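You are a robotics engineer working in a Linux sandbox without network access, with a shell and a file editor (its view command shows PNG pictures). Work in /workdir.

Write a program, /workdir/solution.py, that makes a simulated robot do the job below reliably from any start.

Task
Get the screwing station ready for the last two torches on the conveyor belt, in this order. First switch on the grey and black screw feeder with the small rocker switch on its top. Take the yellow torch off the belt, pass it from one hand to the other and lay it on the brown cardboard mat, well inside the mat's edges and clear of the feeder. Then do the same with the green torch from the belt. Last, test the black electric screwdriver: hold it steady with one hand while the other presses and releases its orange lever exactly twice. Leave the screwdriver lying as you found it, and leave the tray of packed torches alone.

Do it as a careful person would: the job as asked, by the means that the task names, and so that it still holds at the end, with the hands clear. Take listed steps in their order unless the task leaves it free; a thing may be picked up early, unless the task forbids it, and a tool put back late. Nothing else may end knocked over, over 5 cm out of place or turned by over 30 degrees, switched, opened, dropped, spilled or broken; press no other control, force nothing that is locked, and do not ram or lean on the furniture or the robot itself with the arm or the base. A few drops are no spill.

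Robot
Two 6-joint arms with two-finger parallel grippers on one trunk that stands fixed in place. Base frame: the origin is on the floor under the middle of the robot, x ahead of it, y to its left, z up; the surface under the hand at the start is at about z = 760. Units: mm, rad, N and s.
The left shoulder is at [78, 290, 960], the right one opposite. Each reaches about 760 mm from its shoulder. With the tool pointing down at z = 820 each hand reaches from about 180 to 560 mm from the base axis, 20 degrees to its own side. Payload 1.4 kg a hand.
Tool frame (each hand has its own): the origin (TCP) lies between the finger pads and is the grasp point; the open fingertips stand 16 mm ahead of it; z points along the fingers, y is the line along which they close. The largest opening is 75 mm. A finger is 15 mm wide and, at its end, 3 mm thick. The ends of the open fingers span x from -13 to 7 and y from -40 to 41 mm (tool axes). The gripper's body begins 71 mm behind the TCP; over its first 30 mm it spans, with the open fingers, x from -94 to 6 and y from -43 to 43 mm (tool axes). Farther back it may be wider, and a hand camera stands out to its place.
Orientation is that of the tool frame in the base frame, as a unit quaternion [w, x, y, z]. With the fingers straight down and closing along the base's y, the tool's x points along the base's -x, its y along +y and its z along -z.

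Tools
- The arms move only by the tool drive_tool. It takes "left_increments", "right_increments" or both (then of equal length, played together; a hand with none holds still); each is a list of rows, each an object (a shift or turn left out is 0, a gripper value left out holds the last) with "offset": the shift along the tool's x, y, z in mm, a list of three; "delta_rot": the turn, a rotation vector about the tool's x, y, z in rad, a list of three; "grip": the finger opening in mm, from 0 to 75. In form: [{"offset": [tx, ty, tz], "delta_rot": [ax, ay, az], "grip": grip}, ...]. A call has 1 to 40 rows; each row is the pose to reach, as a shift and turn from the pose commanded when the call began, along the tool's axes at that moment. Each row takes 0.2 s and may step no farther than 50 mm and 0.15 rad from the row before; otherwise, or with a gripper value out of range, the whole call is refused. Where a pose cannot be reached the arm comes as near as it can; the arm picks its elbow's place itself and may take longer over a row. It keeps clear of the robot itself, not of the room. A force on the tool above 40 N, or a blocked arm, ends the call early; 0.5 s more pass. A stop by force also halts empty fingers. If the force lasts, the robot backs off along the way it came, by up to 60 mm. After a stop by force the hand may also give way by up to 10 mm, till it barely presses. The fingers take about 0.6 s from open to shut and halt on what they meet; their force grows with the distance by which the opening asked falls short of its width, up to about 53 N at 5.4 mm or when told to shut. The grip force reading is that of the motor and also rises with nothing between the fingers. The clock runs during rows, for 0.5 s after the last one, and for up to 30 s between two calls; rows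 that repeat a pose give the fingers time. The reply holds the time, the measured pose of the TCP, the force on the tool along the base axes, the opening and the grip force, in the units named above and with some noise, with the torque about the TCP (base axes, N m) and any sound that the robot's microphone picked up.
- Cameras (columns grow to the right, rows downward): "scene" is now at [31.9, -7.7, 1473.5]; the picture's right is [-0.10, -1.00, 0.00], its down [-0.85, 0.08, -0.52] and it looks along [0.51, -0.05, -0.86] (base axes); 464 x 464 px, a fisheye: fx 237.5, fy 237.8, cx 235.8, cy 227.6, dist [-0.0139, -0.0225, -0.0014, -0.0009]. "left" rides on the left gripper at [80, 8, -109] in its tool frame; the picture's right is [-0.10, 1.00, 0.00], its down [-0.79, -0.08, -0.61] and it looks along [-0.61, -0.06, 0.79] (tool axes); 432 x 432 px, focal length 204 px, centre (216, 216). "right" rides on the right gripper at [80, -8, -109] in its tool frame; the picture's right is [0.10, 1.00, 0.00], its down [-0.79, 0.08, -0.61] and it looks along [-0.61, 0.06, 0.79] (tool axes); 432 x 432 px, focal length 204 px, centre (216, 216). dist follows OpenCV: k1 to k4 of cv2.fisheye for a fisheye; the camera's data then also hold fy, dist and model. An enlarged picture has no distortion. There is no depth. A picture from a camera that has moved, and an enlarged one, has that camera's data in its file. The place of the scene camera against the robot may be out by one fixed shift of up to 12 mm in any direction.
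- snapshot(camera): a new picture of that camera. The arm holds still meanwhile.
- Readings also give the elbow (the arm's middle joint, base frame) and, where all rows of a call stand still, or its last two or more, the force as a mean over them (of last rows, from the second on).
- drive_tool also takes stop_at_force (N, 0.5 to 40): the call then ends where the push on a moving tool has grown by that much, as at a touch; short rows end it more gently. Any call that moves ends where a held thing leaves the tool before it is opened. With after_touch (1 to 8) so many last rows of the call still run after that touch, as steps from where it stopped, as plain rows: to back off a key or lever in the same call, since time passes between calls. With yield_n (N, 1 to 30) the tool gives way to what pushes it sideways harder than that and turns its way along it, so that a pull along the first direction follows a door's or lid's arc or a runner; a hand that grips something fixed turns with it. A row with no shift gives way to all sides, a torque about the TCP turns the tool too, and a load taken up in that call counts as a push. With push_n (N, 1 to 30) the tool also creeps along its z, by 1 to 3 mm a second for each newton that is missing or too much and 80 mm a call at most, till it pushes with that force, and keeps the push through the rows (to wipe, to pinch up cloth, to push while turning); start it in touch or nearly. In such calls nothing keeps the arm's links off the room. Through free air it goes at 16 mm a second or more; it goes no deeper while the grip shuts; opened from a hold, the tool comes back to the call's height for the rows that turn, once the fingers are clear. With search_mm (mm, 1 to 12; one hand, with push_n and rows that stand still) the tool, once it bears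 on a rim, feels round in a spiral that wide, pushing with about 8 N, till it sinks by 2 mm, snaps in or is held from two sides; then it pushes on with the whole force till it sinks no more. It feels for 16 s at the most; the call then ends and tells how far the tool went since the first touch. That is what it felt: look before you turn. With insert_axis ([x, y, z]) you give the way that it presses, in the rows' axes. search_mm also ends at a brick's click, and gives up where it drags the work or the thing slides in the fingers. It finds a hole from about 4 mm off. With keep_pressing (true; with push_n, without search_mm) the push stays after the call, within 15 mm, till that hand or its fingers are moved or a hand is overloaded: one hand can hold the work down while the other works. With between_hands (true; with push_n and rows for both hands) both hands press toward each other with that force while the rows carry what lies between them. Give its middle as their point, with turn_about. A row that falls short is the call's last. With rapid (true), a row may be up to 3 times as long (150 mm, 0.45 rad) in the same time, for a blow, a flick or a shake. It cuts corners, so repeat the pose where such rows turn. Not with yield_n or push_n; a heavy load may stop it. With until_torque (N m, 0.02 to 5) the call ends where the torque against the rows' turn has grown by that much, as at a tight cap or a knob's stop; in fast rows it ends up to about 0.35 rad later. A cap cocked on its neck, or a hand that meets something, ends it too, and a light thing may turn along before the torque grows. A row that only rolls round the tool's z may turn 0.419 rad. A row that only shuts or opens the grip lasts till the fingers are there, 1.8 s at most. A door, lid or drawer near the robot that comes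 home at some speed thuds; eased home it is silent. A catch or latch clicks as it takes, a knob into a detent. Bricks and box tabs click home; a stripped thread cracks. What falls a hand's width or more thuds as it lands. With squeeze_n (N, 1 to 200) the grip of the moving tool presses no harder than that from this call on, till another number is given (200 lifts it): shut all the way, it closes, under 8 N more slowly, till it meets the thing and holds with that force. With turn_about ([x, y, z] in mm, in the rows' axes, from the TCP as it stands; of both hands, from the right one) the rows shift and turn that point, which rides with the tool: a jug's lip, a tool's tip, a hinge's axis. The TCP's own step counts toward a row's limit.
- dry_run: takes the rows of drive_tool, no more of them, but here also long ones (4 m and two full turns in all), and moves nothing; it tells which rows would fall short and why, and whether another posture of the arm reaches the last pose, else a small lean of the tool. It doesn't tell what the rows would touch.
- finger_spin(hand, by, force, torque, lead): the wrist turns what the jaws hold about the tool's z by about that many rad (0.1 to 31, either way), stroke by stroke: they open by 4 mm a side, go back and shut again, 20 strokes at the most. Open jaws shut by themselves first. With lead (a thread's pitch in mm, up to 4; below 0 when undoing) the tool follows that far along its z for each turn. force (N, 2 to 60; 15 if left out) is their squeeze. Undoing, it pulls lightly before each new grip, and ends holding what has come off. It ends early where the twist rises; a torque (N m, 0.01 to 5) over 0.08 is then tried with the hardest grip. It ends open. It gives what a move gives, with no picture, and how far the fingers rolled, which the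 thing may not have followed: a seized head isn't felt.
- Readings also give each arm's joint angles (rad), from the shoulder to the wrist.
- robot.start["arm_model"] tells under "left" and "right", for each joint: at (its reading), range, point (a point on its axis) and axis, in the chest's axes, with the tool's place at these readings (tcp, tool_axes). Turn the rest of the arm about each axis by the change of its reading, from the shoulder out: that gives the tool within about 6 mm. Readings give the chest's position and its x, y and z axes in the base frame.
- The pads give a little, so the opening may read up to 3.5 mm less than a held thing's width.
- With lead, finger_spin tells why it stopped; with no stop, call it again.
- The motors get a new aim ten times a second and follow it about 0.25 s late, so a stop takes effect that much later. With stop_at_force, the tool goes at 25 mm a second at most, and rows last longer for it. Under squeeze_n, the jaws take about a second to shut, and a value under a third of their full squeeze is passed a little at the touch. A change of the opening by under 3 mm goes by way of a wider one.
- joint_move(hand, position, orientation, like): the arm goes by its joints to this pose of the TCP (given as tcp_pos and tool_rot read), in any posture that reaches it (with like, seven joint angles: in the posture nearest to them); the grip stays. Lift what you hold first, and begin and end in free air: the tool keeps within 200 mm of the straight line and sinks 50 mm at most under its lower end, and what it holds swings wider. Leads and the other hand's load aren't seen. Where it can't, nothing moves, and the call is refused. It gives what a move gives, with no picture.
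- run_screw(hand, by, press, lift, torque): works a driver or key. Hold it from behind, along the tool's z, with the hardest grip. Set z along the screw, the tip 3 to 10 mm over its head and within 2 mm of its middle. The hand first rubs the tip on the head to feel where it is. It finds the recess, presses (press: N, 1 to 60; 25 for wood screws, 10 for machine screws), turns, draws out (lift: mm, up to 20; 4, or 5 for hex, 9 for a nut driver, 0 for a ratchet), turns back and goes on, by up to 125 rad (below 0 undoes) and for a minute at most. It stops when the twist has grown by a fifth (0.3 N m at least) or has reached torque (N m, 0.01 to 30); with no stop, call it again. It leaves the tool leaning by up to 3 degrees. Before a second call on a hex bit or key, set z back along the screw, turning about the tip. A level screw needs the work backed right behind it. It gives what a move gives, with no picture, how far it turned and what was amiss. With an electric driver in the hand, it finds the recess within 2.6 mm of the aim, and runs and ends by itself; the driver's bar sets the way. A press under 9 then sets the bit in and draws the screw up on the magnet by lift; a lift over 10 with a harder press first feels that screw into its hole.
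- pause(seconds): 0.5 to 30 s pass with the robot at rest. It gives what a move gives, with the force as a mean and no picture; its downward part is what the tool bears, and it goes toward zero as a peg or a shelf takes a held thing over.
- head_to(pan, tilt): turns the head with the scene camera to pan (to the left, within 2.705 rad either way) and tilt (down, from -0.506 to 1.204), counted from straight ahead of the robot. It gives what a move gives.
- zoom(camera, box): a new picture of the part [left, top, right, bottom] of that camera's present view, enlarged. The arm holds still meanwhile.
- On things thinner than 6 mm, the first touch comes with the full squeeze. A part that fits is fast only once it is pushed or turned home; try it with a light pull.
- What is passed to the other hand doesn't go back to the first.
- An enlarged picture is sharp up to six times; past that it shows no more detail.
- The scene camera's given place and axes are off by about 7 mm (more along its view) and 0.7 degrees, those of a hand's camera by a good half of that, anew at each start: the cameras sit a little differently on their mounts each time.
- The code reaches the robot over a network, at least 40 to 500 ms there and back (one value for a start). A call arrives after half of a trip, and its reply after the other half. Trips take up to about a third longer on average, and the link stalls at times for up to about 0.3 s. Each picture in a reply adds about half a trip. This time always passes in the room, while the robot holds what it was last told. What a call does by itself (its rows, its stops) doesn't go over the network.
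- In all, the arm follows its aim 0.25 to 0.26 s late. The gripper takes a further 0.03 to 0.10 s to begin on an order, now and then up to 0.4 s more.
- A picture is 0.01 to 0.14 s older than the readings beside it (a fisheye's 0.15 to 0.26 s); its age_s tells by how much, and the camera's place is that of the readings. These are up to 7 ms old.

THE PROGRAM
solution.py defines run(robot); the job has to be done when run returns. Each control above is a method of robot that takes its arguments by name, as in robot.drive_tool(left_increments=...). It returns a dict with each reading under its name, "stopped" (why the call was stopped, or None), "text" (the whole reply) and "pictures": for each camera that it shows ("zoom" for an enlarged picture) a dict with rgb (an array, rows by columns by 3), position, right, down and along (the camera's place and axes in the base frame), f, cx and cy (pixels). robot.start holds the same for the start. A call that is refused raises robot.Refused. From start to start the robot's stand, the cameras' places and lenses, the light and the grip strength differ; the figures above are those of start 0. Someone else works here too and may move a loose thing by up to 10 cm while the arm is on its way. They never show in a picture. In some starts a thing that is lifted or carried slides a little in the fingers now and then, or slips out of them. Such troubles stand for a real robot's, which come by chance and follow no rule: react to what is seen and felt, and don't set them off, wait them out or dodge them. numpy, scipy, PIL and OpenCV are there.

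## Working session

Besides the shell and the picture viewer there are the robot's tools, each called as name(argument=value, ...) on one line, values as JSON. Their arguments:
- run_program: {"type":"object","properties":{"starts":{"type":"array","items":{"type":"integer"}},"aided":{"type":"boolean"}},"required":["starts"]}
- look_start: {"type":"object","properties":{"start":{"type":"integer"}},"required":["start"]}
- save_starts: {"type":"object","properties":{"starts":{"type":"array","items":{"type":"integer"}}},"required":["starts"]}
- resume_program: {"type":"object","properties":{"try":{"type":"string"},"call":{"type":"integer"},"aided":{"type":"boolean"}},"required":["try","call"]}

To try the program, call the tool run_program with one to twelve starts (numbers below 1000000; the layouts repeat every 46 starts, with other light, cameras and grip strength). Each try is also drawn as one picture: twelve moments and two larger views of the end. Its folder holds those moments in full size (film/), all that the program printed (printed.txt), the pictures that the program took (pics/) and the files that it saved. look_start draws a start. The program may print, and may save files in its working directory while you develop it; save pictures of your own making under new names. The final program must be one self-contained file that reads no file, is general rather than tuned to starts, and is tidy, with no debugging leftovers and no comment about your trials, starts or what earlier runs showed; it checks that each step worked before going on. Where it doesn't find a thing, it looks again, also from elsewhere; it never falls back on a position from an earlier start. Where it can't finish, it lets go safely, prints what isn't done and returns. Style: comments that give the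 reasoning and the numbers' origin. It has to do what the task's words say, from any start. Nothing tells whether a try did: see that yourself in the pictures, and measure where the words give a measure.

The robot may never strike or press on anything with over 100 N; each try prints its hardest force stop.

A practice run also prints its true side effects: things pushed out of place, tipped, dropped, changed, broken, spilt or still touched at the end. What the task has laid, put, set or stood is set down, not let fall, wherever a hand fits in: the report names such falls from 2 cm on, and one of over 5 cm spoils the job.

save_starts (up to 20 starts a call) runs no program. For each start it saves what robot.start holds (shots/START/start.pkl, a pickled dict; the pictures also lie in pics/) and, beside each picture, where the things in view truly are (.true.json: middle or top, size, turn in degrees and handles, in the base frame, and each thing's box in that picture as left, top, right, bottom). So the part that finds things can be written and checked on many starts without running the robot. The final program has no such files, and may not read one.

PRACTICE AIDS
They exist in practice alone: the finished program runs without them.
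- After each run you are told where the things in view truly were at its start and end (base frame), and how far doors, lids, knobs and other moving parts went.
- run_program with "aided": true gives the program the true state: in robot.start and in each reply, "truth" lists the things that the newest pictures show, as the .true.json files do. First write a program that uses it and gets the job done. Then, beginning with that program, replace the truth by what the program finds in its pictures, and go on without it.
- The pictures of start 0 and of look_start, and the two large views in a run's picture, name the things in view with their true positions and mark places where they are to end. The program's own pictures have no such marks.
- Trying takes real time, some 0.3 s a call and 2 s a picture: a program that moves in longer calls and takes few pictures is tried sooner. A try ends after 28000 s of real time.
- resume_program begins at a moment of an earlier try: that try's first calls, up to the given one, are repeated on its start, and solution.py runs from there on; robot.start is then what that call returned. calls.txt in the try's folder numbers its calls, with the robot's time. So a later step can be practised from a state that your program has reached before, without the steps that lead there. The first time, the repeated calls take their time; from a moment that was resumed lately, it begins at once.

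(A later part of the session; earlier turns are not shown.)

```bash
cd /workdir && sed -e 's/  */ /g; s/\[ /[/g' runs/012_start2/dbg.txt | grep -v settle | cut -c1-200
```

```text
 2 3.4 TEXT ['2.70 times; it has an f, cx and cy of its own']
 2 3.4 calib left True [4.7 -3.1 -6.3]
 4 6.2 TEXT ['2.70 times; it has an f, cx and cy of its own']
 4 6.2 calib right True [-1.4 -0.3 2.6]
 4 6.2 ## Done: look round
 8 8.9 TEXT ['2.12 times; it has an f, cx and cy of its own']
 9 8.9 TEXT ['2.13 times; it has an f, cx and cy of its own']
 9 8.9 survey 0.7 feeder [509.5 -209.6] -4 r0 screwd [318.3 -243.9] 105 r-39 yellow [589.3 47.5] 0 r-2 green [589.7 167. ] 0 r2
 11 12.6 TEXT ['4.24 times; it has an f, cx and cy of its own']
 11 12.6 fit 0 r feeder q 1.00 [526.2 -204.4 913.6][-4.6 -3.3 -10.9] d [16.2 6.3 5.6][-0.9 -3.3 -10.9]
 11 12.6 offset right [-16.6 -5.3 0. ]
 13 14.7 TEXT ['6.00 times; it has an f, cx and cy of its own']
 13 14.7 fit 1 r feeder q 1.00 [526.2 -204.4 910.1][-4.6 -4.8 -10.5] d [-0.1 0.6 -3.5][-0.3 -1.5 0.4]
 15 16.3 TEXT ['6.00 times; it has an f, cx and cy of its own']
 15 16.3 fit 2 r feeder q 1.00 [525.5 -206.3 909. ][-4.9 -4.3 -10.6] d [-0.7 -1.8 -1.4][-0.2 0.5 -0.1]
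 20 20.6 TEXT ['6.00 times; it has an f, cx and cy of its own']
 20 20.6 fit 3 r feeder q 1.00 [526. -206.7 909.4][-5. -4. -10.4] d [0.6 -0.4 0.3][-0. 0.4 0.2]
 22 21.9 TEXT ['6.00 times; it has an f, cx and cy of its own']
 22 21.9 fit 4 r feeder q 1.00 [525.8 -206.9 909.6][-5.2 -4.2 -10.5] d [-0.1 -0.2 0.2][-0.2 -0.1 -0.1]
 26 27.0 TEXT ['heard: click']
 28 29.5 press True deepest [-0.4 0.1 1. ] 929.0/2 928.8/2 927.7/2 927.1/5 927.0/3 941.5/-1
 29 29.5 TEXT ['6.00 times; it has an f, cx and cy of its own']
 29 29.5 fit 5 r feeder q 1.00 [525.1 -207.8 908.7][-5.1 -2.9 13.4] d [-0.7 -1. -0.9][0. -2.9 13.4]
 30 31.8 ## Done: switch on the feeder
 32 34.0 TEXT ['2.12 times; it has an f, cx and cy of its own']
 33 34.0 TEXT ['2.13 times; it has an f, cx and cy of its own']
 33 34.0 survey 0.8 feeder [508.4 -210. ] -4 r0 screwd [318.2 -243.8] 105 r-39 yellow [589.4 47.5] 0 r-2 green [589.8 167.1] 0 r2
 33 34.0 plan_pass 2.6 left (-62, 0, 44) [345.2 15.6 857.2][-121.3 11.1 8. ] mid [359.4 66.4]
 35 41.2 TEXT ['2.54 times; it has an f, cx and cy of its own']
 35 41.2 fit 6 l yellow q 0.90 like 1.00 [601.2 39.5 787.4][0.3 -3.5 -2.4] d [12. -8.2 2.8][-0. -0. -0.5]
 35 41.2 offset left [-11.9 8. 0. ]
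 37 43.7 TEXT ['3.48 times; it has an f, cx and cy of its own']
 37 43.7 fit 7 l yellow q 0.92 like 1.00 [602.6 44.7 785.7][0.5 -3.8 -2.6] d [1.3 5.3 -1.6][0.2 -0.4 -0.2]
 39 46.0 TEXT ['3.86 times; it has an f, cx and cy of its own']
 39 46.0 fit 8 l yellow q 0.82 like 1.00 [603.6 47.1 784.6][0.5 -5.1 -3.3] d [0.9 2.4 -1. ][-0. -1.3 -0.7]
 41 48.8 grip left (0,) 40.6 [542.2 43.5 784.3] F [-3.1 0.5 1.8]
 43 50.8 TEXT ['3.48 times; it has an f, cx and cy of its own']
 43 50.8 fit 9 l yellow q 0.83 like 1.00 [594.2 49.5 822.6][1.6 0.2 -0.6] d [-1.6 0.8 2.2][1.3 3.3 0.7]
 43 50.8 fit 10 l yellow q 0.25 like 1.00 [591.7 49. 830.5][1. -15.2 -1.4] d [-3.6 0.2 -0.2][0.3 -2.1 -0.1]
 43 50.8 fit 11 l yellow q 0.55 like 1.00 [600.6 48.2 809.1][1. 8.1 -1.7] d [5.7 -0.2 0.2][0.8 1.2 -0.6]
 43 50.8 fit 12 l yellow q 0.21 like 0.33 [591. 48.7 843.2][1.5 -24.9 -1.9] d [-1. -0.3 -0.5][0.6 0.1 -0.4]
 43 50.8 fit 13 l yellow q 0.54 like 1.00 [590.9 48. 799.6][0.3 18.1 -0.7] d [-1.1 -0.1 2.3][0.3 -0.8 0.5]
 46 61.2 TEXT ['3.79 times; it has an f, cx and cy of its own']
 46 61.2 fit 14 l yellow q 0.86 like 1.00 [358.2 9.7 859.1][-121.3 11. 8.2] d [-1. -0.5 0.1][-0.2 -0.4 0.1]
 49 66.1 TEXT ['1.61 times; it has an f, cx and cy of its own']
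 49 66.1 fit 15 r yellow q 0.90 like 1.00 [355. 28.4 865. ][-123.4 11.5 6.3] d [-3.7 -10.1 8.7][-2.1 -0.2 -1.7]
 51 68.2 TEXT ['2.04 times; it has an f, cx and cy of its own']
 51 68.2 fit 16 r yellow q 0.88 like 1.00 [352.8 26.9 866.2][-123.4 16.4 5. ] d [2.1 -0.8 1.7][-0.5 4.8 -1.3]
 55 72.5 TEXT ['2.02 times; it has an f, cx and cy of its own']
 55 72.5 fit 17 r yellow q 0.98 like 1.00 [352.8 22.6 862.6][-124.2 14.4 4.2] d [4.5 2.1 -2.7][-0.6 -2. -0.6]
 57 75.3 grip right (0,) 42.3 [342.5 11.5 861.3] F [0.3 0.3 1.1]
 59 77.3 grip left (62,) 61.6 [389. 57.8 867.3] F [0.9 -0.2 1.2]
 61 79.2 grip right (0,) 42.3 [342.4 10.6 860.5] F [-1.1 0. 0.6]
 62 79.2 TEXT ['1.79 times; it has an f, cx and cy of its own']
 62 79.2 fit 18 r yellow q 0.91 like 1.00 [350.6 22.6 861.9][-124. 14.5 5.8] d [0.2 -0. 0.7][-0.5 0.3 0.5]
 64 86.3 plan_spot 0.7 [359.4 21.4 783. ][180. -3. 0.] room 63
 66 91.8 TEXT ['1.79 times; it has an f, cx and cy of its own']
 66 91.8 fit 19 r yellow q 0.96 like 1.00 [374.5 26.5 834.6][-178.8 -2.4 0. ] d [-0.5 -0. 1.2][0.9 1.4 0.2]
 76 105.9 lower 810.9/1 808.3/0 803.2/1 799.3/1 795.5/1 794.1/3 793.9/5 793.6/6 torch [362.6 26. 791.3][-179.5 -3.4 0.3]
 79 109.2 grip right (62,) 62.3 [365.7 32.8 791. ] F [-1.6 -1.4 1.1]
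 82 115.9 TEXT ['2.12 times; it has an f, cx and cy of its own']
 83 115.9 TEXT ['2.13 times; it has an f, cx and cy of its own']
 83 115.9 survey 0.7 feeder [508.4 -210. ] -4 r0 screwd [318.1 -243.8] 105 r-39 green [589.8 167. ] 0 r2 yellow [374.3 14.2] -177 r-1
 83 115.9 offset right [-4.9 -17. 0. ]
 83 115.9 ## Done: pass the yellow torch and lay it on the mat
 85 118.0 TEXT ['2.12 times; it has an f, cx and cy of its own']
 86 118.0 TEXT ['2.13 times; it has an f, cx and cy of its own']
 86 118.0 survey 0.7 feeder [508.4 -210. ] -4 r0 screwd [318.4 -243.8] 105 r-40 yellow [374.2 14.2] -177 r-1 green [589.9 167.1] 0 r2
 86 118.0 plan_pass 2.5 left (-62, 0, 44) [334.4 -11.8 875.8][-116.6 0.3 5.3] mid [359.4 66.4]
 88 124.7 TEXT ['2.48 times; it has an f, cx and cy of its own']
 88 124.7 fit 20 l green q 0.92 like 0.50 [601.7 162.8 788.4][0.5 -4.1 -2.9] d [0.3 3.9 4.6][0.4 -0.8 -4.8]
 88 124.7 ## Trouble (pass the green torch and lay it on the mat): the green torch is not where it was seen
 92 130.9 TEXT ['2.12 times; it has an f, cx and cy of its own']
 93 130.9 TEXT ['2.13 times; it has an f, cx and cy of its own']
 93 130.9 survey 0.7 feeder [508.4 -210. ] -4 r0 screwd [318.3 -243.8] 105 r-40 yellow [374.2 14.2] -177 r-1 green [589.8 167.1] 0 r2
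 93 130.9 plan_pass 2.6 left (-62, 0, 44) [311.3 -18.9 876.6][-115.1 1.6 2. ] mid [359.4 66.4]
 95 137.7 TEXT ['2.48 times; it has an f, cx and cy of its own']
 95 137.7 fit 21 l green q 0.91 like 0.50 [601.5 161.7 788.8][0.5 -4.1 -2.8] d [0.1 2.8 5.1][0.3 -0.8 -4.9]
 95 137.7 ## Trouble (pass the green torch and lay it on the mat): the green torch is not where it was seen
 99 144.0 TEXT ['2.12 times; it has an f, cx and cy of its own']
100 144.0 TEXT ['2.13 times; it has an f, cx and cy of its own']
100 144.0 survey 0.8 feeder [508.4 -210. ] -4 r0 screwd [318.5 -243.8] 105 r-40 yellow [374.3 14.1] -177 r-0 green [589.8 167.1] 0 r2
100 144.0 plan_pass 2.5 left (-62, 0, 44) [334.4 -11.8 875.8][-116.6 0.3 5.3] mid [359.4 66.4]
102 150.8 TEXT ['2.48 times; it has an f, cx and cy of its own']
102 150.8 fit 22 l green q 0.92 like 0.55 [601.8 161.1 788.5][0.5 -4.1 -2.7] d [0.5 2.2 4.8][0.3 -0.8 -4.8]
102 150.8 ## Trouble (pass the green torch and lay it on the mat): the green torch is not where it was seen
106 157.1 TEXT ['2.12 times; it has an f, cx and cy of its own']
107 157.1 TEXT ['2.13 times; it has an f, cx and cy of its own']
107 157.1 survey 0.8 feeder [508.4 -210. ] -4 r0 screwd [318.4 -243.8] 105 r-40 yellow [374.1 14.1] -177 r-1 green [589.8 167. ] 0 r2
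107 157.1 plan_pass 2.4 left (-62, 0, 44) [334.4 -11.8 875.8][-116.6 0.3 5.3] mid [359.4 66.4]
109 163.7 TEXT ['2.48 times; it has an f, cx and cy of its own']
109 163.7 fit 23 l green q 0.89 like 0.70 [601.3 161.3 788.9][0.4 -4.1 -3.1] d [0. 2.4 5.3][0.3 -0.8 -4.8]
109 163.7 offset left [-11.6 5.8 0. ]
111 165.9 TEXT ['3.48 times; it has an f, cx and cy of its own']
111 165.9 fit 24 l green q 0.91 like 1.00 [604.4 166.7 787.2][0.4 -4.4 -2.2] d [3. 5.5 -1.6][-0. -0.3 0.9]
114 169.4 TEXT ['3.93 times; it has an f, cx and cy of its own']
114 169.4 fit 25 l green q 0.82 like 1.00 [605.1 169.2 785.3][0.4 -5.7 -2.4] d [0.6 2.6 -1.8][-0. -1.3 -0.2]
116 172.2 grip left (0,) 40.6 [543.4 166. 783.7] F [-3.2 -1. 1. ]
118 174.2 TEXT ['3.48 times; it has an f, cx and cy of its own']
118 174.2 fit 26 l green q 0.84 like 1.00 [596.9 169. 824.5][1.6 -0.5 -1.4] d [0.9 0.1 3. ][1.2 2.6 0.3]
118 174.2 fit 27 l green q 0.31 like 1.00 [595.4 168.9 827.3][1.1 -10.2 -1.8] d [-1.2 -0.1 -4.7][0.4 2.9 -0.1]
118 174.2 fit 28 l green q 0.49 like 1.00 [609. 168.6 809.6][1.4 6.6 -2.2] d [14. -0.1 0.6][1.1 -0.4 -0.8]
118 174.2 fit 29 l green q 0.26 like 0.33 [591.1 169.1 843.2][1.9 -26.1 -1.6] d [-1.5 -0.4 -1. ][0.6 -1. 0.5]
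118 174.2 fit 30 l green q 0.63 like 1.00 [594.4 168.3 806.6][0.8 13.6 -1.4] d [0.2 -0.1 8.8][0.7 -5.3 -0.1]
120 182.8 TEXT ['3.79 times; it has an f, cx and cy of its own']
120 182.8 fit 31 l green q 0.59 like 1.00 [349.2 -13. 876.7][-116.7 1.8 5. ] d [-2. 0.2 0.6][-0.5 0.4 -0.4]
120 182.8 fit 32 l green q 0.24 like 1.00 [349. -11. 887.7][-117.4 -6.6 5.3] d [-2.5 0.1 1.2][-0.4 2. -0. ]
120 182.8 fit 33 l green q 0.59 like 1.00 [349.9 -14. 864.1][-115.9 11.2 4.7] d [-0.2 0.1 -1.2][-0.4 -0.2 -0.9]
120 182.8 fit 34 l green q 0.25 like 1.00 [346.7 -12.7 900.5][-117.7 -20.3 4.7] d [3.7 -0.1 -0.2][0.6 0.4 -0.4]
120 182.8 fit 35 l green q 0.44 like 1.00 [349.2 -19. 851.8][-113. 19.2 8.3] d [7.7 0.5 2.4][1.5 -3.9 1.4]
123 187.5 TEXT ['1.58 times; it has an f, cx and cy of its own']
123 187.5 fit 36 r green q 0.77 like 0.93 [344.9 7.2 869.7][-118.2 5.7 4.4] d [-3.1 4.8 -1.9][-2.1 3.9 -0.4]
125 189.8 TEXT ['1.90 times; it has an f, cx and cy of its own']
125 189.8 fit 37 r green q 0.85 like 1.00 [342.5 1. 873.7][-118.7 8.2 3.5] d [6.2 1.2 4.5][-0.6 2.5 -0.9]
127 192.1 TEXT ['1.98 times; it has an f, cx and cy of its own']
127 192.1 fit 38 r green q 0.90 like 1.00 [342.9 -3.4 871.9][-120.3 7.1 2.3] d [3.9 2.4 -1.4][-1.6 -1.2 -1. ]
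129 195.1 grip right (0,) 42.3 [334.5 -14.7 872. ] F [-0.6 0.5 2. ]
131 197.1 grip left (62,) 62.6 [373.9 35.9 869.6] F [3.3 -1.4 0.9]
133 199.0 grip right (0,) 42.3 [334. -14.9 871.5] F [-0.2 0.8 1.3]
134 199.0 TEXT ['1.77 times; it has an f, cx and cy of its own']
134 199.0 fit 39 r green q 0.86 like 1.00 [341.3 -2.8 870.8][-119.1 6.7 3.5] d [-0.3 0.5 -0.3][-0.5 -0.1 -0.3]
136 206.1 plan_spot 0.3 [359.4 126.4 783. ][180. -3. 0.] room 58
138 211.2 TEXT ['1.77 times; it has an f, cx and cy of its own']
138 211.2 fit 40 r green q 1.00 like 1.00 [361.2 143.2 834.7][-179.1 -3.3 0.4] d [-0.2 0.5 0.1][0.6 0.7 0.6]
146 222.2 lower 808.6/1 806.0/0 800.8/-0 799.6/1 796.8/1 796.5/4 796.3/4 torch [359.2 127.6 793.1][-179.3 -3.3 0.1]
149 225.5 grip right (62,) 62.3 [350.9 145.7 794.6] F [-1.6 -2.9 1.4]
152 232.8 TEXT ['2.12 times; it has an f, cx and cy of its own']
153 232.8 TEXT ['2.13 times; it has an f, cx and cy of its own']
153 232.8 survey 0.9 feeder [508.6 -210.2] -4 r0 screwd [318.4 -243.7] 105 r-40 yellow [374.2 14.1] -177 r-0 green [360.6 127.4] -178 r-1
153 232.8 offset right [-3.6 -17.3 0. ]
153 232.8 ## Done: pass the green torch and lay it on the mat
154 232.8 TEXT ['2.12 times; it has an f, cx and cy of its own']
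155 232.8 TEXT ['2.13 times; it has an f, cx and cy of its own']
155 232.8 survey 0.9 feeder [508.4 -210. ] -4 r0 screwd [318.4 -243.8] 105 r-40 yellow [374.2 14.1] -177 r-1 green [360.6 127.3] -178 r-1
157 240.0 TEXT ['2.04 times; it has an f, cx and cy of its own']
157 240.0 fit 41 l screwd q 0.96 [318.6 -246.9 798. ][105.3 1.7 -37.5] d [5.5 -2.3 18.9][0.8 1.2 2.3]
157 240.0 offset left [-0.2 3.1 0. ]
159 242.1 TEXT ['2.45 times; it has an f, cx and cy of its own']
159 242.1 fit 42 l screwd q 0.89 [319. -246.6 795.7][105.5 1.8 -37.7] d [0.3 0.9 -2.1][0.2 -0. -0.2]
162 245.4 TEXT ['2.06 times; it has an f, cx and cy of its own']
162 245.4 fit 43 l screwd q 0.78 [319.1 -244.8 793. ][105.1 1.5 -35.5] d [1.8 1.2 -2.4][-0.5 -0. 2.2]
167 249.7 TEXT ['2.37 times; it has an f, cx and cy of its own']
167 249.7 fit 44 l screwd q 0.80 [320.7 -243.8 793.4][105.2 1.5 -35.1] d [0.5 -1.7 -0.7][0.1 -0.1 0.4]
169 253.3 grip left (0,) 36.0 [302.6 -179.4 795.8] F [0.7 -0.6 0. ]
171 256.7 TEXT ['2.73 times; it has an f, cx and cy of its own']
171 256.7 fit 45 r screwd q 1.00 [325.7 -247.2 786.5][105.2 0.1 -38.7] d [-21. -1.4 4.6][-0.2 -0. 1. ]
171 256.7 offset right [-7.4 3.4 0. ]
174 259.6 TEXT ['3.86 times; it has an f, cx and cy of its own']
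174 259.6 fit 46 r screwd q 0.99 [325.5 -245.5 785. ][105.3 -0.1 -38.2] d [1.7 0.8 -1.3][-0. -0.2 0.5]
177 262.1 TEXT ['4.15 times; it has an f, cx and cy of its own']
177 262.1 fit 47 r screwd q 0.99 [324.4 -242.1 784.8][105.2 -0.1 -37.5] d [3.5 0.3 -0.1][-0.1 0.1 0.6]
181 265.4 TEXT ['4.60 times; it has an f, cx and cy of its own']
181 265.4 fit 48 r screwd q 0.91 [325.1 -243.1 785. ][105.5 -0.4 -37.8] d [-1.1 -0.5 -0. ][0. -0.5 -0.2]
187 273.0 TEXT ['heard: click']
190 276.5 press True deepest [0.5 0.5 -0.4] 825.4/1 824.4/1 823.0/1 821.1/1 820.0/1 819.2/3 818.1/4 828.4/-1 831.1/-1
192 277.5 TEXT ['4.08 times; it has an f, cx and cy of its own']
192 277.5 fit 49 r screwd q 0.98 [324.9 -243.8 785. ][104.9 -0.1 -37.8] d [-0.6 0.3 0.2][-0.3 0.6 -0.1]
200 287.6 TEXT ['heard: click']
203 291.1 press True deepest [1.5 0.2 -0.9] 826.5/1 824.5/2 823.6/1 822.2/1 820.8/3 820.6/3 819.1/3 817.9/5 817.6/7 827.9/-1 832.1/-0
207 299.1 grip left (62,) 61.9 [302.8 -179.9 796.3] F [0.9 -0.9 -0.1]
209 306.8 ## Done: test the screwdriver
```

```bash
cd /workdir && ls && ls runs dev src && wc -l src/* && cat src/p0_doc.py src/p1_geom.py src/p2_pic.py
```

```text
dev
pics
runs
shots
solution.py
src
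start0
dev:
col.py
common.py
dims.py
e1.py
e2.py
e3.py
e4.py
ik2.py
kin.py
lib0.py
mk.sh
mont.py
ov.py
rec.py
shape.py
show.py
summ.py
summ2.py
t1.py
t2.py
t3.py
tips.py
tips2.py

runs:
002_start1
005_start0
006_start0
007_start0
007_start1
007_start2
007_start3
007_start4
007_start5
008_start4
009_start4
010_start4
011_start0
011_start4
012_start1
012_start2
012_start3

src:
p0_doc.py
p1_geom.py
p2_pic.py
p3_things.py
p4_arms.py
p5_job.py
    8 src/p0_doc.py
  130 src/p1_geom.py
  176 src/p2_pic.py
  236 src/p3_things.py
  239 src/p4_arms.py
  422 src/p5_job.py
 1211 total
"""Get the screwing station ready: feeder on, two torches passed and laid, screwdriver tested.

The scene camera finds things to about 2 cm, anew before every step, since they may be
moved. Each hand then closes in by its own camera, fitting the thing's outline, so that
only the place of the thing against the fingers counts and the arm's errors drop out.
A step that goes wrong raises Trouble; the hands then let go safely and it is tried again.
"""

import itertools

import cv2
import numpy as np
from scipy import ndimage
from scipy.optimize import differential_evolution
from scipy.spatial.distance import cdist
from scipy.spatial.transform import Rotation

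BENCH_Z = 760.0  # given with the task; belt and mat lie within 2 mm of it


class Trouble(Exception):
    """A step did not work; the caller lets go, looks again and may repeat it."""


def best_of(options, least):
    """Of pairs of score and choice the best choice; None if no score reaches least."""
    score, choice = max(options, key=lambda option: option[0], default=(least, None))
    return choice if score >= least else None


# ------------------------------------------------------------------ geometry
# A pose is a 4 x 4 matrix. Lengths are in mm, angles in degrees.

def unit(v):
    return np.asarray(v, float) / np.linalg.norm(v, axis=-1, keepdims=True)


def shift(x=0.0, y=0.0, z=0.0):
    pose = np.eye(4)
    pose[:3, 3] = x, y, z
    return pose


def twist(offset, rotation):
    pose = shift(*offset)
    pose[:3, :3] = cv2.Rodrigues(np.asarray(rotation, float))[0]
    return pose


def turn(axis, degrees):
    return twist((0, 0, 0), np.eye(3)["xyz".index(axis)] * np.radians(degrees))


def tilted(pitch):
    """The tool with its fingers down, then swung forward (to +x) by pitch."""
    return turn("y", 180 - pitch)


def rotvec(pose):
    return Rotation.from_matrix(pose[:3, :3]).as_rotvec()


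def inv(pose):
    return np.linalg.inv(pose)


def apply(pose, points):
    return np.asarray(points, float) @ pose[:3, :3].T + pose[:3, 3]


def heading(v):
    return np.degrees(np.arctan2(v[1], v[0]))


def level(pose):
    """The same place and heading, with z straight up."""
    return shift(*pose[:3, 3]) @ turn("z", heading(pose[:3, 0]))


def roll_to_top(pose):
    """The turn about a pose's x that makes its z point most nearly up."""
    return heading((pose[2, 2], -pose[2, 1]))


def gap(a, b):
    """Distance and angle between two poses."""
    step = inv(a) @ b
    return np.linalg.norm(step[:3, 3]), np.degrees(np.linalg.norm(rotvec(step)))


def path_through(poses, mm, degrees):
    """Steps of at most mm and degrees from the first pose through the others."""
    path = []
    for a, b in zip(poses, poses[1:]):
        step = inv(a) @ b
        count = max(1, int(np.ceil(np.max(np.divide(gap(a, b), (mm, degrees))))))
        rotation = rotvec(step)
        path += [a @ twist(step[:3, 3] * t, rotation * t) for t in np.arange(1, count + 1) / count]
    return path


def section(x, half_width, half_height, corner):
    """Points round a cross-section at x: a rectangle with rounded corners."""
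    angles = (np.arange(32) + 0.5) * np.pi / 16
    ring = np.c_[np.cos(angles), np.sin(angles)]
    flats = np.sign(ring) * (half_width - corner, half_height - corner)
    return np.c_[np.full(32, x), flats + corner * ring]


def lathe(*profile):
    """Points of a round part along x, from pairs of x and radius."""
    return np.vstack([section(x, r, r, r) for x, r in profile])


def lattice(*axes):
    return np.array(list(itertools.product(*axes)), float)


class Box:
    """An obstacle that spans xs and ys about a pose and rises top mm over the bench."""

    def __init__(self, pose, xs, ys, top):
        self.inverse = inv(shift(z=-pose[2, 3]) @ level(pose))
        self.low, self.high = np.transpose([xs, ys, (0, BENCH_Z + top)])

    def distance(self, points):
        p = apply(self.inverse, points)
        return np.linalg.norm(p - np.clip(p, self.low, self.high), axis=-1)


def clearance(balls, boxes, others=None):
    """The least distance from spheres (x, y, z, radius) to boxes and to other spheres."""
    distances = [box.distance(balls[:, :3]) for box in boxes]
    if others is not None:
        distances.append(np.min(cdist(balls[:, :3], others[:, :3]) - others[:, 3], axis=1))
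    return np.min(np.min(distances, axis=0) - balls[:, 3])


# ------------------------------------------------------------------ pictures

def plastic(rgb):
    """High on both torch colours, which lack blue; the ratio keeps it high in shade."""
    g, b = rgb[..., 1], rgb[..., 2]
    return 0.3 * (g - b) + 130 * np.clip((g - b) / (g + 10), 0.3, 1)


def redness(rgb):
    """Over 80 on the lever and on the rocker's mark, under 45 on the mat."""
    return rgb[..., 0] - rgb[..., 1]


def colours(rgb):
    """Masks by colour. They rest on ratios, which hold under any brightness.

    Red over green is about 0.3 on green, 1.15 on yellow, 1.45 on cardboard and over 2
    on orange and red; of these two only orange has clearly more green than blue.
    """
    r, g, b = np.moveaxis(rgb, -1, 0)
    vivid = (g - b > 45) & (g - b > 0.55 * g)
    warm = (r - g > 50) & (r > 1.75 * g)
    return {"green": vivid & (r < 0.75 * g),
            "yellow": vivid & (r >= 0.75 * g) & (r < 1.4 * g),
            "orange": warm & (g - b >= 0.15 * (r - g)),
            "red": (r - g > 25) & (r > 1.35 * g) & (g - b < 0.15 * (r - g)),
            "brown": ~warm & ~vivid & (r > 1.12 * g) & (r > 1.3 * b) & (r > 30),
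            "dark": (r < 75) & (g < 75) & ~vivid}


def patches(mask, least):
    """The mask of each connected patch of at least so many cells, largest first."""
    labels, _ = ndimage.label(mask)
    sizes = np.bincount(labels.ravel())
    return [labels == i for i in np.argsort(-sizes) if i and sizes[i] >= least]


class Picture:
    """A picture with its camera, whose stated place is put right by correction."""

    def __init__(self, data, correction=(0, 0, 0)):
        self.rgb = cv2.GaussianBlur(data["rgb"].astype(np.float32), (0, 0), 0.7)
        self.size = np.array(self.rgb.shape[1::-1])
        self.eye = np.add(data["position"], correction)
        self.pose = shift(*self.eye)
        self.pose[:3, :3] = np.transpose([data["right"], data["down"], data["along"]])
        self.f = data["f"]
        self.centre = np.array([data["cx"], data["cy"]]) - 0.5  # as array indices
        self.dist = data.get("dist")
        self.fingers = []  # outlines of the robot's own fingers, which hide things

    def depth(self, points):
        return np.maximum((points - self.eye) @ self.pose[:3, 2], 5)

    def project(self, points):
        p = apply(inv(self.pose), points)
        if self.dist is None:
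            return self.centre + self.f * p[..., :2] / np.maximum(p[..., 2:], 5)
        r = np.linalg.norm(p[..., :2], axis=-1, keepdims=True) + 1e-9
        angle = np.arctan2(r, p[..., 2:])
        angle *= np.polyval([*self.dist[::-1], 1], angle ** 2)
        return self.centre + self.f * angle * p[..., :2] / r

    def rays(self, pixels):
        """Rays through pixels of a picture without distortion."""
        return (pixels - self.centre) / self.f @ self.pose[:3, :2].T + self.pose[:3, 2]

    def colour_at(self, points):
        """The colours seen at an array (rows by columns) of points; black out of view."""
        return cv2.remap(self.rgb, self.project(points).astype(np.float32), None, cv2.INTER_LINEAR)

    def shows(self, pixels):
        shown = np.all((pixels >= 2) & (pixels < self.size - 3), axis=-1)
        for finger in self.fingers:
            shown &= ~finger.covers(pixels, 3)
        return shown

    def box_round(self, points, margin):
        """A square to enlarge, margin mm wider than the points; at most six times."""
        pixels = self.project(points)
        half = np.ptp(pixels, axis=0).max() / 2 + margin * self.f / self.depth(points).mean()
        half = int(np.clip(half, self.size[0] / 12, self.size[0] / 2))
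        middle = np.clip((pixels.min(0) + pixels.max(0)) / 2, half, self.size - half).astype(int)
        return [*(middle - half).tolist(), *(middle + half).tolist()]


class Hull:
    """The outline of a convex part in a picture."""

    def __init__(self, pic, pose, points):
        pixels = pic.project(apply(pose, points))
        order = cv2.convexHull(pixels.astype(np.float32), returnPoints=False).ravel()
        self.points, self.pixels = points[order], pixels[order]
        self.depths = pic.depth(apply(pose, self.points))
        sides = np.roll(self.pixels, -1, 0) - self.pixels
        self.lengths = np.linalg.norm(sides, axis=1) + 1e-9
        self.normals = sides[:, ::-1] * (1, -1) / self.lengths[:, None]

    def covers(self, pixels, margin):
        return (pixels @ self.normals.T - np.sum(self.pixels * self.normals, 1)).max(1) < margin

    def edge(self, count):
        """Points of the part evenly spread over its outline, and the outward normals."""
        ends = np.cumsum(self.lengths)
        along = (np.arange(count) + 0.5) / count * ends[-1]
        i = np.searchsorted(ends, along)
        j = (i + 1) % len(ends)
        t = 1 - (ends[i] - along) / self.lengths[i]
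        t = t * self.depths[i] / (t * self.depths[i] + (1 - t) * self.depths[j])  # perspective
        return self.points[i] + t[:, None] * (self.points[j] - self.points[i]), self.normals[i]


def sample(field, pixels):
    return ndimage.map_coordinates(field, [pixels[..., 1], pixels[..., 0]], order=1, mode="nearest")


def find_edges(field, pixels, normals, span):
    """How far along each normal the field falls most steeply, and how steeply."""
    steps = np.arange(-span - 2, span + 2.1, 0.5)
    profile = sample(field, pixels[:, None] + steps[:, None] * normals[:, None])
    fall, steps = profile[:, :-4] - profile[:, 4:], steps[2:-2]
    best = 1 + np.argmax((fall * np.exp(-0.5 * (steps / span) ** 2))[:, 1:-1], axis=1)
    before, peak, after = (fall[np.arange(len(best)), best + k] for k in (-1, 0, 1))
    fine = 0.25 * (after - before) / np.maximum(2 * peak - before - after, 1e-3)
    return steps[best] + np.clip(fine, -0.5, 0.5), peak


def align(pic, thing, pose, reach):
    """Shift a thing's model across the view, by up to reach mm, onto its colour."""
    points, normals = thing.outline(pic, pose)
    points = apply(pose, points)
    scales = pic.f / np.maximum(pic.depth(points), 40)[:, None]  # pixels to the mm
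    field = cv2.GaussianBlur(thing.field(pic.rgb), (0, 0), 1.2 * np.median(scales))
    across = np.linalg.svd([points.mean(0) - pic.eye])[2][1:]
    shifts = lattice(*[np.arange(-reach, reach + 1, 1.5)] * 2) @ across
    pixels = pic.project(points + shifts[:, None])
    inside, outside = (sample(field, pixels + mm * scales * normals) for mm in (-2, 2))
    return shift(*shifts[np.argmax(np.sum(inside - outside, 1))]) @ pose


def fit(pic, thing, guess, spread, reach=0):
    """Move a thing's model until its outline lies on the edges of its colour.

    spread tells how far the guess may be off (mm along and degrees about the thing's
    axes); it settles what the picture leaves open. With reach, a coarse search comes
    first. Gives the pose and the share of the outline that was found there.
    """
    field = thing.field(pic.rgb)
    pose = align(pic, thing, guess, reach) if reach else guess
    stiffness = 1 / np.r_[spread[:3], np.radians(spread[3:])] ** 2
    grain = max(0.7, thing.GRAIN * pic.f / pic.depth(pose[:3, 3]))  # pixels
    for span in grain * np.array([14, 11, 8, 8, 5, 5, 4]):
        points, normals = thing.outline(pic, pose)
        shown = pic.shows(pic.project(apply(pose, points)))
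        if shown.sum() < 20:
            return pose, 0.0
        points, normals = points[shown], normals[shown]
        pixels = pic.project(apply(pose, points))
        offsets, falls = find_edges(field, pixels, normals, span)
        edges = pixels + offsets[:, None] * normals
        trust = np.clip(falls / 10 - 0.5, 0, 1)  # noise alone falls by less than 5
        nudges = [twist(d[:3], d[3:]) for d in 1e-3 * np.eye(6)]
        for _ in range(4):
            miss, *others = (np.sum((edges - pic.project(apply(pose @ n, points))) * normals, 1)
                             for n in [np.eye(4), *nudges])
            slopes = (miss - np.array(others)) / 1e-3
            # Stray edges fade out. Neighbours share their errors, so all count as 30.
            weights = trust / (1 + (miss / (0.3 * span)) ** 2) ** 2 * 30 / len(miss) / grain ** 2
            back = inv(pose) @ guess
            step = np.linalg.solve(
                (slopes * weights) @ slopes.T + np.diag(stiffness),
                slopes @ (weights * miss) + stiffness * np.r_[back[:3, 3], rotvec(back)])
            pose = pose @ twist(step[:3], step[3:])
    return pose, np.mean((np.abs(miss) < 2.5 * grain) & (trust > 0.3))
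```

```bash
cd /workdir && cat src/p3_things.py
```

```text
# ------------------------------------------------------------------ things
# Their shapes and sizes are measured from enlarged pictures of them. Where they lie is
# never assumed: pose is where the scene camera last saw them.

class Thing:
    """What fit and the hands need to know of a thing."""

    EXTENT = None  # points that a picture of it should take in
    GRAIN = None  # how exact its model is, mm
    SWAY = (5, 5, 5)  # how far its angles may be off in a hand's view
    pose = None

    def looks_right(self, pic, pose):
        return True


class Torch(Thing):
    """Axes: origin in the middle, x towards the head, z out of the side that is uppermost.

    The model has its solar panel on top; roll turns it to the side that it lies on. The
    half with the panel has the colour that names the torch, the rest has the other.
    """

    BODY = np.vstack([section(-84, 15, 15, 10), section(-79, 20, 20, 10), section(32, 20, 18, 10)])
    HEAD = lathe((30, 19), (40, 23.3), (50, 26.4), (60, 27.5), (76, 27.5), (84, 26))
    PANEL = lattice((-54, 31), (-12, 12), (18,))
    LYING = shift(z=BENCH_Z + 23) @ turn("y", -3)  # the thick head raises its end
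    EXTENT, GRAIN = np.vstack([BODY, HEAD]), 0.55
    field = staticmethod(plastic)

    def __init__(self, colour, roll=0):
        self.name = colour + " torch"
        self.colour = colour
        self.underside = "green" if colour == "yellow" else "yellow"
        self.roll = turn("x", roll)
        self.pose = None
        self.taker = None  # the arm that it has been passed to

    def outline(self, pic, pose):
        """Points of the model on its edges, and the picture directions out of the plastic."""
        pose = pose @ self.roll
        body, head, panel = (Hull(pic, pose, part) for part in (self.BODY, self.HEAD, self.PANEL))
        edges = []
        for part, other in ((body, head), (head, body)):
            points, normals = part.edge(70)
            x, y, z = points.T
            plug, lamps = (x < -60) & (abs(y) < 12) & (z < 0), (abs(x - 12) < 24) & (abs(z) < 12)
            keep = ~(plug | lamps | other.covers(pic.project(apply(pose, points)), 1))
            edges.append((points[keep], normals[keep]))
        eye = apply(inv(pose), pic.eye)
        if eye[2] - 18 > 0.15 * np.linalg.norm(eye):  # the panel is not seen edge on
            points, normals = panel.edge(60)
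            keep = (eye[0] < 60) | ~head.covers(pic.project(apply(pose, points)), 2)
            edges.append((points[keep], -normals[keep]))
        points, normals = (np.vstack(column) for column in zip(*edges))
        return apply(self.roll, points), normals

    def likeness(self, pic, pose):
        """The share of spots facing the camera that have the colour they should have."""
        pose = pose @ self.roll
        angles = np.radians([-160, -130, -90, -50, -20, 20, 50, 90, 130, 160])
        spots = [((x, 27 * y, 27 * z), (0, y, z)) for x in (56, 74)
                 for y, z in zip(np.cos(angles), np.sin(angles))]
        spots += [((x, 17 * y, 16 * z), unit((0, y, z)))
                  for x, y, z in lattice((-66, -45, -25), (-1, 1), (-1, 1))]
        names = [self.colour if point[2] > 0 else self.underside for point, _ in spots]
        spots += [((x, 0, 18 * z), (0, 0, z)) for z, x in lattice((1, -1), (-18, -12, -6, 0))]
        names += ["dark"] * 4 + [self.underside] * 4
        points, normals = (np.array(column, float) for column in zip(*spots))
        facing = np.sum(unit(apply(inv(pose), pic.eye) - points) * normals, 1) > 0.3
        points = apply(pose, points)
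        seen = colours(pic.colour_at(points[None])[0])
        right = np.array([seen[name][i] for i, name in enumerate(names)])
        facing &= pic.shows(pic.project(points))
        return (right[facing].sum() + 1) / (facing.sum() + 1)

    def looks_right(self, pic, pose):
        end_on = abs(unit(apply(inv(pose), pic.eye))[0]) > 0.9  # no spots to judge by
        return end_on or self.likeness(pic, pose) > 0.6

    @staticmethod
    def balls(pose):
        return np.array([(*apply(pose, (x, 0, 0)), 28 if x > 40 else 22) for x in range(-64, 65, 25)])

    def boxes(self):
        return [Box(self.pose, (-84, 35), (-21, 21), 44), Box(self.pose, (35, 84), (-28, 28), 56)]


class Feeder(Thing):
    """Axes: origin on the rocker's red mark, x to the back, y along the rocker to its pivot."""

    name = "feeder's switch"
    MARK = lattice((-2.7, 2.7), (-4, 4), (-0.5, 0))
    MARK_Z = BENCH_Z + 148
    EXTENT, GRAIN, SWAY = MARK, 0.12, (15, 3, 3)
    field = staticmethod(redness)

    def outline(self, pic, pose):
        return Hull(pic, pose, self.MARK).edge(60)

    def boxes(self):
        return [Box(self.pose, (-104, 23), (-13, 112), 148),
                Box(self.pose, (-156, -104), (-13, 112), 82),  # the step in front
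                Box(self.pose, (-156, -104), (25, 75), 117)]  # the screw guide on it


class Screwdriver(Thing):
    """Axes: origin on its axis under the lever's middle, x to the bit, z through the lever."""

    name = "screwdriver"
    LEVER = np.vstack([lattice((-46,), (-6, 6), (20.5, 23.5)), lattice((46,), (-6, 6), (22.5, 25.5))])
    RING = lathe((136, 5.6), (145, 5.6))
    AXIS_Z = BENCH_Z + 22
    EXTENT, GRAIN = np.vstack([LEVER, RING]), 0.35
    field = staticmethod(redness)

    def outline(self, pic, pose):
        edges = [Hull(pic, pose, self.LEVER).edge(90)]
        if unit(apply(inv(pose), pic.eye) - (140, 0, 0))[0] > -0.8:  # else the body hides the ring
            edges.append(Hull(pic, pose, self.RING).edge(45))
        return [np.vstack(column) for column in zip(*edges)]

    def boxes(self):
        return [Box(self.pose, (-140, 117), (-22, 22), 46), Box(self.pose, (117, 176), (-6, 6), 28)]


# ------------------------------------------------------------------ the bench from above

CELL = 2  # mm; GRID covers all that the hands can reach
GRID = np.moveaxis(np.mgrid[130:870:CELL, -520:520:CELL], 0, -1).astype(float)


class Overview:
    """Two overlapping pictures of the scene camera, of the bench's left and right half."""

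    def __init__(self, left, right):
        self.left, self.right = left, right

    def picture_of(self, pose):
        return self.left if pose[1, 3] > 0 else self.right

    def plan(self, z):
        """The colours over GRID; true to scale for whatever lies at height z."""
        points = np.insert(GRID, 2, z, axis=2)
        return np.where(GRID[..., 1:] > 0, self.left.colour_at(points), self.right.colour_at(points))

    def torch_cells(self, z):
        seen = colours(self.plan(z))
        return ndimage.binary_fill_holes(ndimage.binary_closing(seen["yellow"] | seen["green"]))

    def find_mat(self):
        """For each cell, how far it lies inside the largest brown area."""
        brown = ndimage.binary_opening(colours(self.plan(BENCH_Z))["brown"], iterations=2)
        brown = ndimage.binary_fill_holes(ndimage.binary_closing(brown, iterations=6))  # glare
        found = patches(brown, (200 / CELL) ** 2)
        return CELL * ndimage.distance_transform_edt(found[0]) if found else None

    def find_tray(self):
        """The largest heap of torches; it is 135 mm high and overhangs its tray."""
        heap = ndimage.binary_closing(self.torch_cells(BENCH_Z + 95), iterations=3)
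        for cells in patches(heap, (140 / CELL) ** 2):
            middle, sides, angle = cv2.minAreaRect(GRID[cells].astype(np.float32))
            xs, ys = ((-side / 2, side / 2) for side in sides)
            return Box(shift(*middle) @ turn("z", angle), xs, ys, 135)
        return None

    def find_feeder(self):
        """A small red mark in the corner of a grey top, whose edges give the heading."""
        rgb = self.plan(Feeder.MARK_Z)
        grey = np.ptp(rgb, axis=2) < 8 + 0.25 * rgb.max(2)
        slopes = sum(k * ndimage.gaussian_filter(rgb.mean(2), 1.5, order)
                     for k, order in ((1, (1, 0)), (1j, (0, 1))))
        options = []
        for cells in patches(colours(rgb)["red"], 4):
            mark = GRID[cells].mean(0)
            near = slopes[grey & (np.linalg.norm(GRID - mark, axis=2) < 120)]
            # In the fourth power, edges at right angles to each other agree.
            edges = np.degrees(np.angle(np.sum(near ** 4 / (abs(near) ** 2 + 1e-6)))) / 4
            for yaw in edges + np.arange(0, 360, 90):
                x, y = np.moveaxis((GRID - mark) @ turn("z", yaw)[:2, :2], 2, 0)
                top = (x > -100) & (x < 15) & (y > -8) & (y < 108)
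                behind = (x > 35) & (x < 60) & (y > -8) & (y < 108)
                share = (grey[top].sum() - 2 * grey[behind].sum()) * CELL ** 2 / (115 * 116)
                options.append((share, shift(*mark, Feeder.MARK_Z) @ turn("z", yaw)))
        return best_of(options, 0.75)

    def find_screwdriver(self):
        """A long orange strip, with a small orange ring in line with it."""
        seen = colours(self.plan(Screwdriver.AXIS_Z))
        rings = [GRID[cells].mean(0) for cells in patches(seen["orange"] | seen["red"], 6)]
        for cells in patches(colours(self.plan(Screwdriver.AXIS_Z + 18))["orange"], 100):
            lever = GRID[cells].mean(0)
            along = np.linalg.svd(GRID[cells] - lever, full_matrices=False)[2][0]
            for ring, way in itertools.product(rings, (along, -along)):
                pose = shift(*lever, Screwdriver.AXIS_Z) @ turn("z", heading(way))
                x, y, _ = apply(inv(pose), (*ring, 0))
                if abs(x - 140) < 20 and abs(y) < 30:  # y tells how far it has rolled
                    pose = pose @ shift(y=y) @ turn("x", np.degrees(np.arcsin(np.clip(y / 22, -1, 1))))
                    pic = self.picture_of(pose @ shift(45))
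                    pose, found = fit(pic, Screwdriver(), pose, (5, 1, 1, 15, 1, 1))
                    if found > 0.7:
                        return pose
        return None

    def find_torches(self, tray):
        """Poses of torch-shaped patches outside the tray."""
        points = np.insert(GRID, 2, BENCH_Z + 30, axis=2)
        sight = self.left.eye - points
        cells = self.torch_cells(BENCH_Z + 30) & (tray.distance(points + 65 * sight / sight[..., 2:]) > 4)
        stencil = np.moveaxis(np.mgrid[-100:101:CELL, -100:101:CELL], 0, -1)
        yaws, scores = range(0, 360, 10), []
        for yaw in yaws:
            x, y = np.moveaxis(stencil @ turn("z", yaw)[:2, :2], 2, 0)
            inside = (abs(x) < 86) & (abs(y) < np.interp(x, (30, 55), (21, 28)))
            rim = ndimage.binary_dilation(inside, iterations=5) & ~inside
            scores.append(cv2.filter2D(cells.astype(np.float32), -1, inside / inside.sum()
                                       - 0.5 * rim / rim.sum(), borderType=cv2.BORDER_CONSTANT))
        score, which, poses = np.max(scores, 0), np.argmax(scores, 0), []
        while score.max() > 0.5:
            cell = np.unravel_index(score.argmax(), score.shape)
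            poses.append(shift(*GRID[cell]) @ turn("z", yaws[which[cell]]) @ Torch.LYING)
            score[np.all(abs((GRID - GRID[cell]) @ poses[-1][:2, :2]) < (110, 35), axis=2)] = 0
        return poses

    def recognise(self, colour, patch, rolls):
        """The torch of that colour which a patch shows, lying on one of these sides."""
        pic = self.picture_of(patch)
        options = []
        for roll in rolls:
            torch = Torch(colour, roll)
            torch.pose, found = fit(pic, torch, patch, (10, 10, 1, 5, 1, 10))
            if found > 0.55:
                options.append((torch.likeness(pic, torch.pose), torch))
        return best_of(options, 0.7)
```

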